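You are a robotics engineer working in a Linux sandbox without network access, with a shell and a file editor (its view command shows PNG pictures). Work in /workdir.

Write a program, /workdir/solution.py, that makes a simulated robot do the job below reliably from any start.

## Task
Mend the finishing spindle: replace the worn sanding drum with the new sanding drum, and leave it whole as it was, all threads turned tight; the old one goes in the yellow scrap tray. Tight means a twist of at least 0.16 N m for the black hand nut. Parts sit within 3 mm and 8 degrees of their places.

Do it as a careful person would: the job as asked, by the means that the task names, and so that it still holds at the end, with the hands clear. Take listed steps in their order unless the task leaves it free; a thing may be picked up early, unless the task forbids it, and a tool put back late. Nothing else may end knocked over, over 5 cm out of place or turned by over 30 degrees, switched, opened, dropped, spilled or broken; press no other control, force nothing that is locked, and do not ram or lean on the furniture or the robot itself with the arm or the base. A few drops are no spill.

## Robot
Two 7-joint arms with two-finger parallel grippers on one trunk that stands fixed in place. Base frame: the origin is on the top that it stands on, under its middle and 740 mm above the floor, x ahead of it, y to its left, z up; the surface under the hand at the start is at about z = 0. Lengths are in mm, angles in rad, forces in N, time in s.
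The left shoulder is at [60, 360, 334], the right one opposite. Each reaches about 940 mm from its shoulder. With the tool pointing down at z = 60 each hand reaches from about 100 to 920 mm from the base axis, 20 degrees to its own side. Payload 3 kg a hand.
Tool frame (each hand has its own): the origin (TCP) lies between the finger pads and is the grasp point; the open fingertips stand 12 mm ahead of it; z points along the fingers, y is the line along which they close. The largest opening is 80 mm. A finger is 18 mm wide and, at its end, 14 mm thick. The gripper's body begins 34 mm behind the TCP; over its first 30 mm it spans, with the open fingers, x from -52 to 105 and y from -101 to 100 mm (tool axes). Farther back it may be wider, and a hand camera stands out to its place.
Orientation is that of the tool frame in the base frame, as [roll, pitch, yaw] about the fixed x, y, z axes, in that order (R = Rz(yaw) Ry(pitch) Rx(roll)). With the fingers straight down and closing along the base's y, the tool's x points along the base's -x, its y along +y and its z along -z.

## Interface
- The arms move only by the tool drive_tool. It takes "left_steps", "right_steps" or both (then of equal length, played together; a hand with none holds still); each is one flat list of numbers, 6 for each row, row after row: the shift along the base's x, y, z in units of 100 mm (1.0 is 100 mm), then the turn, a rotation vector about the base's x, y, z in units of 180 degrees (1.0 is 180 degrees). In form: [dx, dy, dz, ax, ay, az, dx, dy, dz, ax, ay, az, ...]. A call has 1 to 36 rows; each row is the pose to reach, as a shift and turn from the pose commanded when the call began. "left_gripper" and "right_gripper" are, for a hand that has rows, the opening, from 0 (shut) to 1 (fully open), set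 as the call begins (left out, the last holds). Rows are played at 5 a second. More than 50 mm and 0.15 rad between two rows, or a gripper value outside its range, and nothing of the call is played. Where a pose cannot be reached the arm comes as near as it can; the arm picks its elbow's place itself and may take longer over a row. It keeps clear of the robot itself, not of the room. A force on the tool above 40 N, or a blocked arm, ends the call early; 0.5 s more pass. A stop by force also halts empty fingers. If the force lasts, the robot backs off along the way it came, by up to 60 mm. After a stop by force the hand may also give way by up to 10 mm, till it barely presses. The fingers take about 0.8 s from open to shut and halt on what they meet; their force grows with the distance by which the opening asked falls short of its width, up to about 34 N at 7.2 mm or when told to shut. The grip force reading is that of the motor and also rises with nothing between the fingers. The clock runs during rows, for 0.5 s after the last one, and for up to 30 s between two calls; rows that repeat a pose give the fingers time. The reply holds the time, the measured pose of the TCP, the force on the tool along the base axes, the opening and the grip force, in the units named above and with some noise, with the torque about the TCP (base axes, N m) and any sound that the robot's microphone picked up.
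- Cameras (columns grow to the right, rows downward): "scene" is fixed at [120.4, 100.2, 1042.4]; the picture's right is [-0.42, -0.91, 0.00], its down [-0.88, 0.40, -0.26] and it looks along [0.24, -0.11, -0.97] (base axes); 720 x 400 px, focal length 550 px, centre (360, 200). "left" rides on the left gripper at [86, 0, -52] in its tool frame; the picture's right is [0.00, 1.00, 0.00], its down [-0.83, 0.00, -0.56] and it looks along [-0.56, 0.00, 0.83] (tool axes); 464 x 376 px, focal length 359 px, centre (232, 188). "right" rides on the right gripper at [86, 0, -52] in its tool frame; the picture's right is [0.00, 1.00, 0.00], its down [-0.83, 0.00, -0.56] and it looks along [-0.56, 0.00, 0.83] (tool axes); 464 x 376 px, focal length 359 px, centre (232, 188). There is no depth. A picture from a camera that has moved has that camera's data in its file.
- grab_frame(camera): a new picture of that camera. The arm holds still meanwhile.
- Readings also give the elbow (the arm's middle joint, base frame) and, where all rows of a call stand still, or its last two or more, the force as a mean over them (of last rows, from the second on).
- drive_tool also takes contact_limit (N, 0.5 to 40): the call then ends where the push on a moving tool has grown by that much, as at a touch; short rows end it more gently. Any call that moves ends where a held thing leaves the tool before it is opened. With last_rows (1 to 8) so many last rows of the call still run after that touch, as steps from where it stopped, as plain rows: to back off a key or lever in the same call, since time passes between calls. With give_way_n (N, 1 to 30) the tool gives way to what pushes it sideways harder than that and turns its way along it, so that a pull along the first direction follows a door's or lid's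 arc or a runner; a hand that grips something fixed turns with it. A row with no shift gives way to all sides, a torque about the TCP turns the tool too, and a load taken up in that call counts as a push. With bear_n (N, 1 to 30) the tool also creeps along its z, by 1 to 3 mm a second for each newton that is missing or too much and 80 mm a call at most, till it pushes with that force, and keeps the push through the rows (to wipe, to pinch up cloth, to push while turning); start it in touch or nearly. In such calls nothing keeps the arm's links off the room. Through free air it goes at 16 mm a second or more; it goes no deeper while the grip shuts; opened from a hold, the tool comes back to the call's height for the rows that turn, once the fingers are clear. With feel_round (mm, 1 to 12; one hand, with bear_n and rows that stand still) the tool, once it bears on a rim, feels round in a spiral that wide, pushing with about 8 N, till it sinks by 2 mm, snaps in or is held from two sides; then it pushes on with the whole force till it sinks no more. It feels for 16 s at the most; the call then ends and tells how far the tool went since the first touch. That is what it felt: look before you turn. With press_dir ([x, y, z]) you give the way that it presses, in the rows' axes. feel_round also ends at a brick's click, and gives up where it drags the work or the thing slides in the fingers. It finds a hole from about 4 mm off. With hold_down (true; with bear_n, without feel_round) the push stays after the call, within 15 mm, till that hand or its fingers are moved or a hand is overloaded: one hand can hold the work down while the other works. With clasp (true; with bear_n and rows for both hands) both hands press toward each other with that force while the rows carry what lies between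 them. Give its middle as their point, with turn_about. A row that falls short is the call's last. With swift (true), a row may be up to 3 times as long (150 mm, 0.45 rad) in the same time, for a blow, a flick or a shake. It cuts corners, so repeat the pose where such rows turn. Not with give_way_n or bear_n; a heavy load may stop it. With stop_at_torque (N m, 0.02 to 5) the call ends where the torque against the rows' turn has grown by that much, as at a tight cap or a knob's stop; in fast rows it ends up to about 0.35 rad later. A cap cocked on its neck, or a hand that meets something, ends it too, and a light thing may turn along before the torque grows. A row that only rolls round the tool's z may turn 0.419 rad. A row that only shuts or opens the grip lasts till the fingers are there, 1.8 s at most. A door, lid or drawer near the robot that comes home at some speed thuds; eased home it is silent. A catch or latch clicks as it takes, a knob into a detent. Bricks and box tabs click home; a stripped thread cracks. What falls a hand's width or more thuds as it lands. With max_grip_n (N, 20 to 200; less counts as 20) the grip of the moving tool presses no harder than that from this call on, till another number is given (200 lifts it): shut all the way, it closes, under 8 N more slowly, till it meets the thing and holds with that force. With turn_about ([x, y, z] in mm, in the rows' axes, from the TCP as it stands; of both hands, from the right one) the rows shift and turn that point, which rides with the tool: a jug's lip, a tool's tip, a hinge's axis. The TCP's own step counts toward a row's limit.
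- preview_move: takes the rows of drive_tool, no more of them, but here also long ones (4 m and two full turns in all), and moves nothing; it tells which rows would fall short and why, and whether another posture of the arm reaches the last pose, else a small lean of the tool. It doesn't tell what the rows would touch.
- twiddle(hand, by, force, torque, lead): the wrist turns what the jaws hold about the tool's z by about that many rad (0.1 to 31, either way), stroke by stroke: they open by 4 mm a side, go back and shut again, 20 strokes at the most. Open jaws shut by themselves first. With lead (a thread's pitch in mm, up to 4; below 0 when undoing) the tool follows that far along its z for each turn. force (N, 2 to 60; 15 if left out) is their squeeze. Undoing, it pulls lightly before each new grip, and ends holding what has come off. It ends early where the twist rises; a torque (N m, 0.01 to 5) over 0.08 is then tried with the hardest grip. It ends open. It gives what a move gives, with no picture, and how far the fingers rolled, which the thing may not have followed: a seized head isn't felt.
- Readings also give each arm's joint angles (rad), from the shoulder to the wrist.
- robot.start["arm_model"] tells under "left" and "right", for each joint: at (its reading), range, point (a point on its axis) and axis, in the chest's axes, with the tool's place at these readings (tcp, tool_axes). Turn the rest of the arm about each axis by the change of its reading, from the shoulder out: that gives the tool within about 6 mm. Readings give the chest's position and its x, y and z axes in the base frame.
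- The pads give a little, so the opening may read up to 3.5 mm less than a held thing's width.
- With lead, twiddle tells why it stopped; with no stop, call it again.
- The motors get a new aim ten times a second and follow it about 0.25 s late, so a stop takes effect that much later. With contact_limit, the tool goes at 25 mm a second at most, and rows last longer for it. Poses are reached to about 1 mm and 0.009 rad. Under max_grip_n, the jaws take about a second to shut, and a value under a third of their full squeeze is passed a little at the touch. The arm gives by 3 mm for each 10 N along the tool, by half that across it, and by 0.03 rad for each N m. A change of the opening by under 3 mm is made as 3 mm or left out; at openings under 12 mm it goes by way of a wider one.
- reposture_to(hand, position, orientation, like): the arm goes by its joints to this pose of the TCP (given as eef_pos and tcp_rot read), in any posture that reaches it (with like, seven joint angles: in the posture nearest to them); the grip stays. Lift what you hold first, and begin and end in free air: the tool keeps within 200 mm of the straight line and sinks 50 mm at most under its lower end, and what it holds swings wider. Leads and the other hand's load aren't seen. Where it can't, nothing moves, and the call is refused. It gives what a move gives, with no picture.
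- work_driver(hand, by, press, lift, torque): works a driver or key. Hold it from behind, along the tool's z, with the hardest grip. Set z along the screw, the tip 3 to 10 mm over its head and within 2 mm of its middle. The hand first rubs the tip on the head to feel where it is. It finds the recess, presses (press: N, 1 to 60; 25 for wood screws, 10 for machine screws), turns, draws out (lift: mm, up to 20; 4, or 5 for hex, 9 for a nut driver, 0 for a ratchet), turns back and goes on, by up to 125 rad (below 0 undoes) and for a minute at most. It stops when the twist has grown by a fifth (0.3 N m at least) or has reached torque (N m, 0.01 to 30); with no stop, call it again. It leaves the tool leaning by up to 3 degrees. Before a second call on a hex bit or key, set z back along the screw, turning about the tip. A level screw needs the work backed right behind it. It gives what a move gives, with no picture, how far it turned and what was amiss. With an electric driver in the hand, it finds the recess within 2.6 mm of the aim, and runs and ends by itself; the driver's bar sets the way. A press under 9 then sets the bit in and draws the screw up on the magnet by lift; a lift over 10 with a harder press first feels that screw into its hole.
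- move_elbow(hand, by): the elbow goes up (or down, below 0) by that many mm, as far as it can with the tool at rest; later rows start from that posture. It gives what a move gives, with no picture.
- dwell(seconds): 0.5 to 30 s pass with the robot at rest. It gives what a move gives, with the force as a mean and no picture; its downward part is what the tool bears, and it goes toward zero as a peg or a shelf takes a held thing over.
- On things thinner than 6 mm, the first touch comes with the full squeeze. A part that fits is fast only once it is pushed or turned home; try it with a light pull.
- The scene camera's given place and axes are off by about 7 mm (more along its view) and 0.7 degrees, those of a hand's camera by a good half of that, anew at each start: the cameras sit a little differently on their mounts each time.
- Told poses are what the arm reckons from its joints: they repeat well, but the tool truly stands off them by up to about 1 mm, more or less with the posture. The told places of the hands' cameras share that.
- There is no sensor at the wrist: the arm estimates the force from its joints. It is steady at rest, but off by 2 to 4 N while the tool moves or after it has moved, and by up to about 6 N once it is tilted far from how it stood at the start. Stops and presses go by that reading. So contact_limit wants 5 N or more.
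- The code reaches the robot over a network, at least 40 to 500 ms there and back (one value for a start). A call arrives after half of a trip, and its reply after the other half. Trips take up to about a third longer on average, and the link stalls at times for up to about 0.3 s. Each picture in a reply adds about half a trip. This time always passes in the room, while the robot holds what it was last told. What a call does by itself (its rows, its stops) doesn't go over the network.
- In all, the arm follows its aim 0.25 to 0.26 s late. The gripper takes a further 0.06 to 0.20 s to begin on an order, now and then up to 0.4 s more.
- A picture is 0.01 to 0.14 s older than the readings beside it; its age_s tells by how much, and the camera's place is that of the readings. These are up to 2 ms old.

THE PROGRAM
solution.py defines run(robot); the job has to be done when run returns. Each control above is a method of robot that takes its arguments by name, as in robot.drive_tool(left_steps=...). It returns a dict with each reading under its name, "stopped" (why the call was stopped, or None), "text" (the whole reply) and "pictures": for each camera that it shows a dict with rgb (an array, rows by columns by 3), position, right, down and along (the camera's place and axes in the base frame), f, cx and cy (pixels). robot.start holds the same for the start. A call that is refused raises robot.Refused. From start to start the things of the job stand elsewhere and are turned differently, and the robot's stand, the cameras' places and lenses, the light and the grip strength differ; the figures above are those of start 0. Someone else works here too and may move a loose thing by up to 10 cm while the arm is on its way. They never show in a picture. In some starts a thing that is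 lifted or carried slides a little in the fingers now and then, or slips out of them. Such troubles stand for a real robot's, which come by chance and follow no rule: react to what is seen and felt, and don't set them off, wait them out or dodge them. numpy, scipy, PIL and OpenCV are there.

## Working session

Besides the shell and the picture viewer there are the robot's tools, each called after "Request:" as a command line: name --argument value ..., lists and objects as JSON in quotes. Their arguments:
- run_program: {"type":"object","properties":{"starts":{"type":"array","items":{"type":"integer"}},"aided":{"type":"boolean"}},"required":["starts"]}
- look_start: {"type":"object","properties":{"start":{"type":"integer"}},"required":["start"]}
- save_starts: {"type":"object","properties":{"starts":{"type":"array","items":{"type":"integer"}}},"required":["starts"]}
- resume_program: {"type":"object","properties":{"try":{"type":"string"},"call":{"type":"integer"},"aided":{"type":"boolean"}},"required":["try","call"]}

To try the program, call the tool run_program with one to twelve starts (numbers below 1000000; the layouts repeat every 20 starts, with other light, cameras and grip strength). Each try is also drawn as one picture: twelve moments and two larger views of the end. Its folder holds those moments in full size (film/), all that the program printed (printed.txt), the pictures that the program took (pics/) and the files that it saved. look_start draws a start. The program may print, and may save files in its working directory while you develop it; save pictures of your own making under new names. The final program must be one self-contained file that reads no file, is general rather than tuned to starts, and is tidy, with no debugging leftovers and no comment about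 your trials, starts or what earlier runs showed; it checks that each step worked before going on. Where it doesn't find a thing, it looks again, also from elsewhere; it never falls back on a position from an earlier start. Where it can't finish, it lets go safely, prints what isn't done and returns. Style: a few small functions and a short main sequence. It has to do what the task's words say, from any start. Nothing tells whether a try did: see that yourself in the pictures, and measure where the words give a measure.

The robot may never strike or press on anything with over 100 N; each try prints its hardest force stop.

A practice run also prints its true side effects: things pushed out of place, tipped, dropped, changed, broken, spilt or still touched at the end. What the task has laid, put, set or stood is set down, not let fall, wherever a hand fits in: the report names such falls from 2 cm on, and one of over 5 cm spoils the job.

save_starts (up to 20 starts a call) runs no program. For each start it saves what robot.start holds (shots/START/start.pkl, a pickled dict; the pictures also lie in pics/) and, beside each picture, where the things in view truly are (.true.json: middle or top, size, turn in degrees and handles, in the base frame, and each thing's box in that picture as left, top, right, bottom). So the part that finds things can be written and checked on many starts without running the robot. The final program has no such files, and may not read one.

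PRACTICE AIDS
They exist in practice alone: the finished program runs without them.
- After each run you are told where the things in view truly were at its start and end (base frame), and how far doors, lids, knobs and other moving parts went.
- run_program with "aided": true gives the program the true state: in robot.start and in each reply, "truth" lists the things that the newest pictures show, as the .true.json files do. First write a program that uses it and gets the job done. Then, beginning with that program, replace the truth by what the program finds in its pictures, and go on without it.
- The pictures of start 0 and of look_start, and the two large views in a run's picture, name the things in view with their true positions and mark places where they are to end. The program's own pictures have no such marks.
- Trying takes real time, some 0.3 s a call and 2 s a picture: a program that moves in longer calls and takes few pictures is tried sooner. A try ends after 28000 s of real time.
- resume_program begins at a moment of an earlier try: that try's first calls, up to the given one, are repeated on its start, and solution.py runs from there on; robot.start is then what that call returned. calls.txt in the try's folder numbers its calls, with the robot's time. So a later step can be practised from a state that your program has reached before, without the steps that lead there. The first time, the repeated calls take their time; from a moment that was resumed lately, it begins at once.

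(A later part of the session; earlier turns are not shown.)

```bash
cd /workdir && grep -E "^[0-9]+ t=" runs/052_start417/log.txt | sed -n 100,132p | sed -E 's/ gf=.*q=/ q=/; s/t=[0-9.]+ left //' | cut -c1-110; cat dev/ev5.py | head -40
```

```text
120 drive p=[320.8, -36.0, 88.5] w=48.3 q=[ 1.   0.3 -0.2  2.5  2.   0.8  0.4] el=[160 226 615] lim 
121 drive p=[320.9, -36.0, 88.5] w=26.7 q=[ 1.   0.3 -0.2  2.5  2.   0.8  0.4] el=[160 226 615]  
122 drive p=[320.8, -35.9, 200.2] w=26.7 q=[ 1.  -0.1 -0.1  2.6  1.7  0.6  0.8] el=[104 311 654]  
123 drive p=[365.0, 68.3, 200.1] w=26.7 q=[ 0.8 -0.1 -0.3  2.7  1.4  0.8  0.7] el=[ 98 353 658]  
124 drive p=[365.5, 68.5, 68.3] w=26.7 q=[ 0.9  0.3 -0.3  2.6  1.8  0.9  0.3] el=[191 248 612] lim 
125 drive p=[365.8, 68.4, 37.0] w=26.7 q=[ 0.8  0.4 -0.3  2.6  1.8  1.   0.3] el=[212 228 591] lim 
126 drive p=[365.2, 68.5, 28.3] w=26.7 q=[ 0.8  0.4 -0.3  2.5  1.8  1.   0.2] el=[217 223 585] lim 
127 drive p=[365.3, 68.5, 28.3] w=39.7 q=[ 0.8  0.4 -0.3  2.5  1.8  1.   0.2] el=[217 223 585]  
128 drive p=[365.9, 69.0, 200.2] w=39.7 q=[ 0.8 -0.1 -0.3  2.7  1.4  0.8  0.7] el=[ 99 353 658]  
129 drive p=[373.3, 113.6, 199.8] w=39.7 q=[ 0.7 -0.2 -0.4  2.8  1.3  0.9  0.7] el=[ 91 370 659]  
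130 drive p=[373.5, 113.2, 64.5] w=39.7 q=[ 0.8  0.3 -0.4  2.6  1.7  1.   0.3] el=[201 261 612] lim 
131 drive p=[373.9, 114.1, 64.5] w=39.7 q=[ 0.8  0.3 -0.4  2.6  1.7  1.   0.3] el=[201 262 612] lim 
133 drive p=[373.8, 114.1, 64.5] w=74.8 q=[ 0.8  0.3 -0.4  2.6  1.7  1.   0.3] el=[200 262 612]  
134 drive p=[373.4, 114.2, 199.3] w=74.8 q=[ 0.8 -0.2 -0.4  2.8  1.3  0.8  0.7] el=[ 91 371 659]  
135 drive p=[365.0, 140.4, 380.4] w=74.8 q=[ 0.8 -0.3 -0.3  2.2  0.2  1.6  0.5] el=[ 64 387 660]  
136 repos p=[365.0, 140.5, 380.3] w=74.8 q=[ 0.9 -0.3 -0.3  2.2  0.2  1.6  0.5] el=[ 67 392 659]  
138 drive p=[328.5, 9.5, 199.9] w=74.8 q=[ 1.  -0.1 -0.3  2.7  1.6  0.7  0.7] el=[ 98 339 658]  
139 drive p=[328.4, 7.7, 102.1] w=74.8 q=[ 1.   0.2 -0.3  2.6  1.9  0.8  0.4] el=[153 253 628] lim 
140 drive p=[329.0, 8.5, 101.2] w=74.8 q=[ 1.   0.2 -0.3  2.6  1.9  0.8  0.4] el=[154 252 628] lim 
142 drive p=[327.9, 9.1, 102.0] w=74.8 q=[ 1.   0.2 -0.3  2.6  1.9  0.8  0.4] el=[153 254 629] lim 
143 drive p=[327.8, 9.1, 102.0] w=74.8 q=[ 1.   0.2 -0.3  2.6  1.9  0.8  0.4] el=[152 254 629] lim 
144 drive p=[321.0, -36.3, 66.2] w=74.8 q=[ 1.1  0.4 -0.2  2.5  2.   0.8  0.4] el=[164 204 602] lim 
145 drive p=[320.2, -35.6, 65.2] w=74.8 q=[ 1.1  0.4 -0.2  2.5  2.   0.8  0.4] el=[164 204 601] lim 
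146 drive p=[320.4, -35.6, 65.3] w=51.6 q=[ 1.1  0.4 -0.2  2.5  2.   0.8  0.4] el=[164 204 601]  
147 drive p=[320.5, -35.6, 200.5] w=51.6 q=[ 1.1 -0.1 -0.2  2.6  1.7  0.6  0.8] el=[105 313 654]  
148 drive p=[364.1, 144.1, 199.7] w=51.6 q=[ 0.8 -0.3 -0.5  2.8  1.2  0.8  0.7] el=[ 80 399 658]  
149 drive p=[366.4, 143.6, 80.1] w=51.6 q=[ 0.8  0.2 -0.5  2.7  1.6  1.   0.3] el=[186 281 625] lim 
150 drive p=[365.6, 143.9, 79.7] w=51.6 q=[ 0.8  0.2 -0.5  2.7  1.6  1.   0.3] el=[186 281 625] lim 
151 drive p=[365.5, 143.7, 48.0] w=51.6 q=[ 0.8  0.4 -0.5  2.7  1.7  1.1  0.2] el=[209 251 603] lim 
152 drive p=[365.7, 144.1, 39.3] w=51.6 q=[ 0.8  0.4 -0.5  2.6  1.7  1.1  0.2] el=[216 244 597] lim 
153 drive p=[365.8, 144.2, 39.2] w=66.7 q=[ 0.8  0.4 -0.5  2.6  1.7  1.1  0.2] el=[217 244 596]  
154 drive p=[365.3, 143.8, 200.0] w=66.7 q=[ 0.8 -0.3 -0.5  2.8  1.2  0.8  0.7] el=[ 81 397 658]  
155 drive p=[373.2, 189.3, 199.5] w=66.7 q=[ 0.7 -0.3 -0.6  2.8  1.1  0.9  0.7] el=[ 74 407 657]  
import sys,glob,pickle; sys.path.insert(0,'/workdir/dev')
import sol
from sol import *
from collections import defaultdict
np.set_printoptions(precision=2,suppress=True,linewidth=200)
NM={NUT:'black hand nut',FLANGE:'steel flange',WHEEL:'polishing brush wheel',SPACER:'brass spacer',WORN:'worn sanding drum',NEW:'new sanding drum',TRAY:'yellow scrap tray'}
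def shots(r):
    S=pickle.load(open(r+'/shots.pkl','rb')); M={}; T={}
    for s in S: s['rgb']=cv2.imdecode(s['rgb'],1)
    for a in('left','right'):
        L=[s for s in S if s['arm']==a]; k=[s for s in L if 'vplace' in s]
        if not k: continue
        k=k[0]; M[a]=((k['vplace']-k['p'])@k['R'],k['vaxes']@k['R']); T[a]=np.median([board_colour(s['rgb']) for s in L[:3]],0)
    known={}; known_l=[]
    for i,s in enumerate(S):
        a=s['arm']
        if a not in M: continue
        v=View(np.float32(log_colours(s['rgb'])-T[a]),s['f'],np.array([s['cx'],s['cy']])-.5,s['p']+s['R']@M[a][0],M[a][1]@s['R'].T)
        tips=s['p']+grid([9],[2.5-s['w']/2,s['w']/2-2.5],[10.5])@s['R'].T
        (u0,v0),(u1,v1)=v.pixels(tips).astype(int).clip(0); v.image[v0:,:u0]=v.image[v1:,u1:]=np.nan
        now={}
        for t in s['truth'] or []:
            for th,n in NM.items():
                if t['name']==n: now[th]=np.array(t['centre'])-UP*th.wall[1]/2
            if t['name']=='spindle stand': known['axis']=np.array(t['centre'])*[1,1,0]
        known.update(now)
        yield i,s,v,now,dict(known)
def inview(v,th,f):
    return not np.isnan(v.colours((f+spokes(12)*(max(th.radius,th.brim)+5)+UP*th.wall[1])[None])).any()
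def evaluate(r,every=3):
    out=[]; n=0
    for i,s,v,now,known in shots(r):
        if s['p'][2]<350 or 'axis' not in known: continue
        n+=1
        if n%every: continue
        b=Bench(); b.axis=known['axis']; b.feet={k:f for k,f in known.items() if k!='axis'}; b.feet[TIP]=at_height(b.axis,141)
        for th in (NUT,FLANGE,WHEEL,SPACER,NEW):
            feet=at_height(s['p'],12)+grid(span(240,4),span(280,4),[0]); feet=b.grounded(feet[feet[:,0]<b.axis[0]+158])
            feet=feet[b.room(feet,th,TRAY,STAND)>th.radius-10]
            if th in known: feet=feet[apart(feet,known[th])>th.radius+8]
```

```bash
cd /workdir && n=$(grep -n "above 40\|the force on\|stopped in row.*force" runs/052_start405/log.txt | grep -v "its limit" | head -1 | cut -d: -f1); sed -n $((n-14)),$((n+8))p runs/052_start405/log.txt | sed -E 's/ q=.*el=\[[^]]*\]//' | cut -c1-300; grep -m2 "spindle stand\|near hand nut" runs/052_start405/log.txt | cut -c1-150
```

```text
  SEE #3 search spindle stand like 1.00 at [319.2   9.8  12. ] err [-0.8 -0.2] true ([320.0, 10.0, 77.0], 0)
  SEE #7 near hand nut like 0.98 at [319.7   9.6 131. ] err [-0.3 -0.4] true ([320.0, 10.0, 141.0], 0)sed: invalid option -- '1'
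Usage: sed [OPTION]... {script-only-if-no-other-script} [input-file]...

  -n, --quiet, --silent
                 suppress automatic printing of pattern space
      --debug
                 annotate program execution
  -e script, --expression=script
                 add the script to the commands to be executed
  -f script-file, --file=script-file
                 add the contents of script-file to the commands to be executed
  --follow-symlinks
                 follow symlinks when processing in place
  -i[SUFFIX], --in-place[=SUFFIX]
                 edit files in place (makes backup if SUFFIX supplied)
  -l N, --line-length=N
                 specify the desired line-wrap length for the 'l' command
  --posix
                 disable all GNU extensions.
  -E, -r, --regexp-extended
                 use extended regular expressions in the script
                 (for portability use POSIX -E).
  -s, --separate
                 consider files as separate rather than as a single,
                 continuous long stream.
      --sandbox
                 operate in sandbox mode (disable e/r/w commands).
  -u, --unbuffered
                 load minimal amounts of data from the input files and flush
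                 the output buffers more often
  -z, --null-data
                 separate lines by NUL characters
      --help     display this help and exit
      --version  output version information and exit

If no -e, --expression, -f, or --file option is given, then the first
non-option argument is taken as the sed script to interpret.  All
remaining arguments are names of input files; if no input files are
specified, then the standard input is read.

GNU sed home page: <https://www.gnu.org/software/sed/>.
General help using GNU software: <https://www.gnu.org/gethelp/>.
```

```bash
cd /workdir && grep -n "stopped" runs/052_start405/log.txt | grep -v "its limit\|held thing\|twist" | sed -E 's/ q=.*el=\[[^]]*\]//' | cut -c1-300 | head; 
```

```text
35:38 t=236.2 left twidd p=[320.2, 10.3, 163.3] w=37.4 gf=18.2 F=[0.4, -0.2, -1.5]  ['fingers rolled: -9.425', 'strokes: 4', 'stopped: it has come off its thread and is still held']
```

```bash
cd /workdir && grep -n "\['" runs/052_start405/log.txt | grep -v "its limit\|held thing\|twist" | sed -E 's/ q=.*el=\[[^]]*\]//' | cut -c1-260 | head -20; 
```

```text
33:36 t=126.3 left twidd p=[319.8, 9.7, 154.0] w=57.4 gf=0.0 F=[1.4, 0.6, -1.9]  ['fingers rolled: -16.406', 'strokes: 6']
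34:37 t=190.6 left twidd p=[319.7, 9.8, 156.8] w=57.4 gf=0.1 F=[0.6, -0.6, -0.9]  ['fingers rolled: -12.566', 'strokes: 5']
35:38 t=236.2 left twidd p=[320.2, 10.3, 163.3] w=37.4 gf=18.2 F=[0.4, -0.2, -1.5]  ['fingers rolled: -9.425', 'strokes: 4', 'stopped: it has come off its thread and is still held']
213:209 t=570.7 left drive p=[365.3, 193.7, 200.7] w=61.4 gf=0.1 F=[-0.4, 0.3, -0.9]  ['heard: thud']
257:246 t=647.1 left drive p=[367.6, 195.5, 200.0] w=61.4 gf=0.0 F=[-2.0, -1.4, -1.5]  ['heard: thud']
579:511 t=1209.2 left drive p=[368.8, 194.7, 200.2] w=61.8 gf=0.2 F=[-2.0, -2.0, -0.8]  ['heard: thud']
625:550 t=1286.6 left drive p=[365.4, 194.4, 200.4] w=61.4 gf=0.0 F=[-1.5, 1.4, -1.3]  ['heard: thud']
717:626 t=1443.1 left drive p=[365.5, 194.1, 200.0] w=63.6 gf=0.1 F=[0.6, -1.4, -1.9]  ['stops so far: 1, the hardest at 40 N']
718:627 t=1444.5 left drive p=[373.8, 238.0, 199.7] w=63.6 gf=0.0 F=[-0.4, -0.1, -0.5]  ['stops so far: 1, the hardest at 40 N']
719:628 t=1450.4 left drive p=[372.6, 238.4, 75.7] w=63.6 gf=0.0 F=[-1.3, -0.6, -0.6] lim ['stops so far: 1, the hardest at 40 N']
720:629 t=1451.6 left drive p=[373.8, 238.3, 75.9] w=63.6 gf=0.1 F=[-1.8, 0.0, -1.5] lim ['stops so far: 1, the hardest at 40 N']
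722:631 t=1453.8 left drive p=[373.5, 239.1, 200.4] w=63.6 gf=0.1 F=[-2.0, -0.1, 0.2]  ['stops so far: 1, the hardest at 40 N']
723:632 t=1457.0 left drive p=[365.1, 189.5, 380.0] w=63.6 gf=0.0 F=[-0.7, -1.3, -1.5]  ['stops so far: 1, the hardest at 40 N']
724:633 t=1458.1 left drive p=[365.2, 190.5, 379.6] w=63.6 gf=0.0 F=[-0.5, -1.1, -1.7]  ['stops so far: 1, the hardest at 40 N']
725:634 t=1459.6 left repos p=[365.0, 190.3, 379.4] w=63.6 gf=0.1 F=[-2.3, -1.5, -1.4]  ['stops so far: 1, the hardest at 40 N']
728:636 t=1461.3 left drive p=[365.1, 190.4, 379.4] w=74.7 gf=0.1 F=[-2.4, -1.5, -1.4]  ['stops so far: 1, the hardest at 40 N']
729:637 t=1462.5 left drive p=[365.0, 190.5, 380.4] w=74.7 gf=0.1 F=[-2.5, -0.6, -2.3]  ['stops so far: 1, the hardest at 40 N']
730:638 t=1463.5 left repos p=[365.0, 190.5, 380.3] w=74.7 gf=0.0 F=[-2.5, -0.5, -2.4]  ['stops so far: 1, the hardest at 40 N']
736:640 t=1467.1 left drive p=[328.1, 58.8, 199.5] w=74.7 gf=0.0 F=[-2.1, 1.3, -0.1]  ['stops so far: 1, the hardest at 40 N']
737:641 t=1468.4 left drive p=[328.2, 58.0, 192.3] w=74.7 gf=0.0 F=[-0.4, -0.5, -0.5] lim ['stops so far: 1, the hardest at 40 N']
```

```bash
cd /workdir && sed -n 690,723p runs/052_start405/log.txt | sed -E 's/ q=.*el=\[[^]]*\]//' | cut -c1-330
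```

```text
  REV #95 flange 0.98
  REV #95 brush wheel 1.00
  REV #95 spacer 1.00
  REV #95 new drum 0.00
604 t=1390.5 left drive p=[338.9, 167.2, 380.4] w=74.7 gf=0.0 F=[-0.2, -0.5, -1.5]  
605 t=1391.7 left drive p=[340.3, 167.5, 379.2] w=74.7 gf=0.0 F=[0.5, 1.1, -1.7]  
606 t=1392.7 left repos p=[340.2, 167.5, 379.2] w=74.7 gf=0.0 F=[-0.3, 0.5, -2.4]  
  SEE #96 search new drum like 0.40 at [326.1 -30.3  24. ] err [ -13.9 -198.3] true ([340.0, 168.0, 40.0], 90)
  SEE #96 search new drum LYING like 1.00 at [339.4 167.5  12. ] err [-0.6 -0.5] true ([340.0, 168.0, 40.0], 90)
608 t=1397.3 left drive p=[340.2, 167.5, 379.2] w=74.7 gf=0.1 F=[-0.2, 0.5, -2.4]  
609 t=1398.7 left drive p=[399.8, 168.0, 379.9] w=74.7 gf=0.0 F=[-0.9, -1.3, -2.2]  
610 t=1399.9 left drive p=[399.5, 166.8, 380.1] w=74.7 gf=0.1 F=[-0.6, -1.3, -3.0]  
611 t=1400.9 left repos p=[399.5, 166.8, 380.1] w=74.7 gf=0.1 F=[-0.6, -1.3, -2.9]  
  SEE #97 near new drum LYING like 1.00 at [339.2 167.2  12. ] err [-0.8 -0.8] true ([340.0, 168.0, 40.0], 90)
613 t=1405.5 left drive p=[338.7, 166.9, 200.4] w=74.7 gf=0.0 F=[0.1, -0.3, -1.4]  
614 t=1410.6 left drive p=[339.6, 167.3, 97.9] w=74.7 gf=0.1 F=[-0.4, -0.6, -1.8] lim 
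615 t=1411.8 left drive p=[339.8, 167.5, 99.0] w=74.7 gf=0.0 F=[0.0, -0.8, 0.4] lim 
616 t=1415.1 left drive p=[338.3, 167.0, 39.9] w=74.7 gf=0.2 F=[2.3, -0.6, -0.6] lim 
617 t=1416.3 left drive p=[339.7, 167.1, 40.7] w=74.7 gf=0.0 F=[1.3, 0.0, -1.7] lim 
618 t=1418.2 left drive p=[339.7, 167.1, 40.6] w=51.8 gf=30.3 F=[0.1, -1.0, -0.3]  
619 t=1422.0 left drive p=[339.3, 167.7, 200.5] w=51.8 gf=30.5 F=[-1.0, -0.9, -0.9]  
620 t=1427.9 left drive p=[365.3, 193.5, 199.9] w=51.8 gf=30.8 F=[1.0, -1.5, -0.3]  
621 t=1433.6 left drive p=[365.5, 193.0, 81.7] w=51.8 gf=30.7 F=[-0.1, -0.2, 0.4] lim 
622 t=1434.8 left drive p=[365.5, 193.9, 82.8] w=51.8 gf=30.8 F=[-1.4, 1.3, 0.4] lim 
623 t=1437.6 left drive p=[365.4, 193.6, 50.8] w=51.8 gf=30.9 F=[-1.1, 0.7, -0.4] lim 
624 t=1440.0 left drive p=[365.8, 193.5, 41.9] w=51.8 gf=30.1 F=[-1.5, 0.3, -0.6] lim 
625 t=1441.1 left drive p=[365.7, 193.3, 41.7] w=67.0 gf=0.0 F=[0.1, -1.9, 0.0]  ['stops so far: 1, the hardest at 40 N', 'stopped in row 1 (left hand): the force on the tool passed its limit at 40 N (the readings are from after the stop); the commanded pose is now the measured one']
626 t=1443.1 left drive p=[365.5, 194.1, 200.0] w=63.6 gf=0.1 F=[0.6, -1.4, -1.9]  ['stops so far: 1, the hardest at 40 N']
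627 t=1444.5 left drive p=[373.8, 238.0, 199.7] w=63.6 gf=0.0 F=[-0.4, -0.1, -0.5]  ['stops so far: 1, the hardest at 40 N']
628 t=1450.4 left drive p=[372.6, 238.4, 75.7] w=63.6 gf=0.0 F=[-1.3, -0.6, -0.6] lim ['stops so far: 1, the hardest at 40 N']
629 t=1451.6 left drive p=[373.8, 238.3, 75.9] w=63.6 gf=0.1 F=[-1.8, 0.0, -1.5] lim ['stops so far: 1, the hardest at 40 N']
  SEE #98 near new drum like 0.99 at [369.6 209.2  12. ] err [0.6 0.2] true ([369.0, 209.0, 29.0], 0)
631 t=1453.8 left drive p=[373.5, 239.1, 200.4] w=63.6 gf=0.1 F=[-2.0, -0.1, 0.2]  ['stops so far: 1, the hardest at 40 N']
632 t=1457.0 left drive p=[365.1, 189.5, 380.0] w=63.6 gf=0.0 F=[-0.7, -1.3, -1.5]  ['stops so far: 1, the hardest at 40 N']
```

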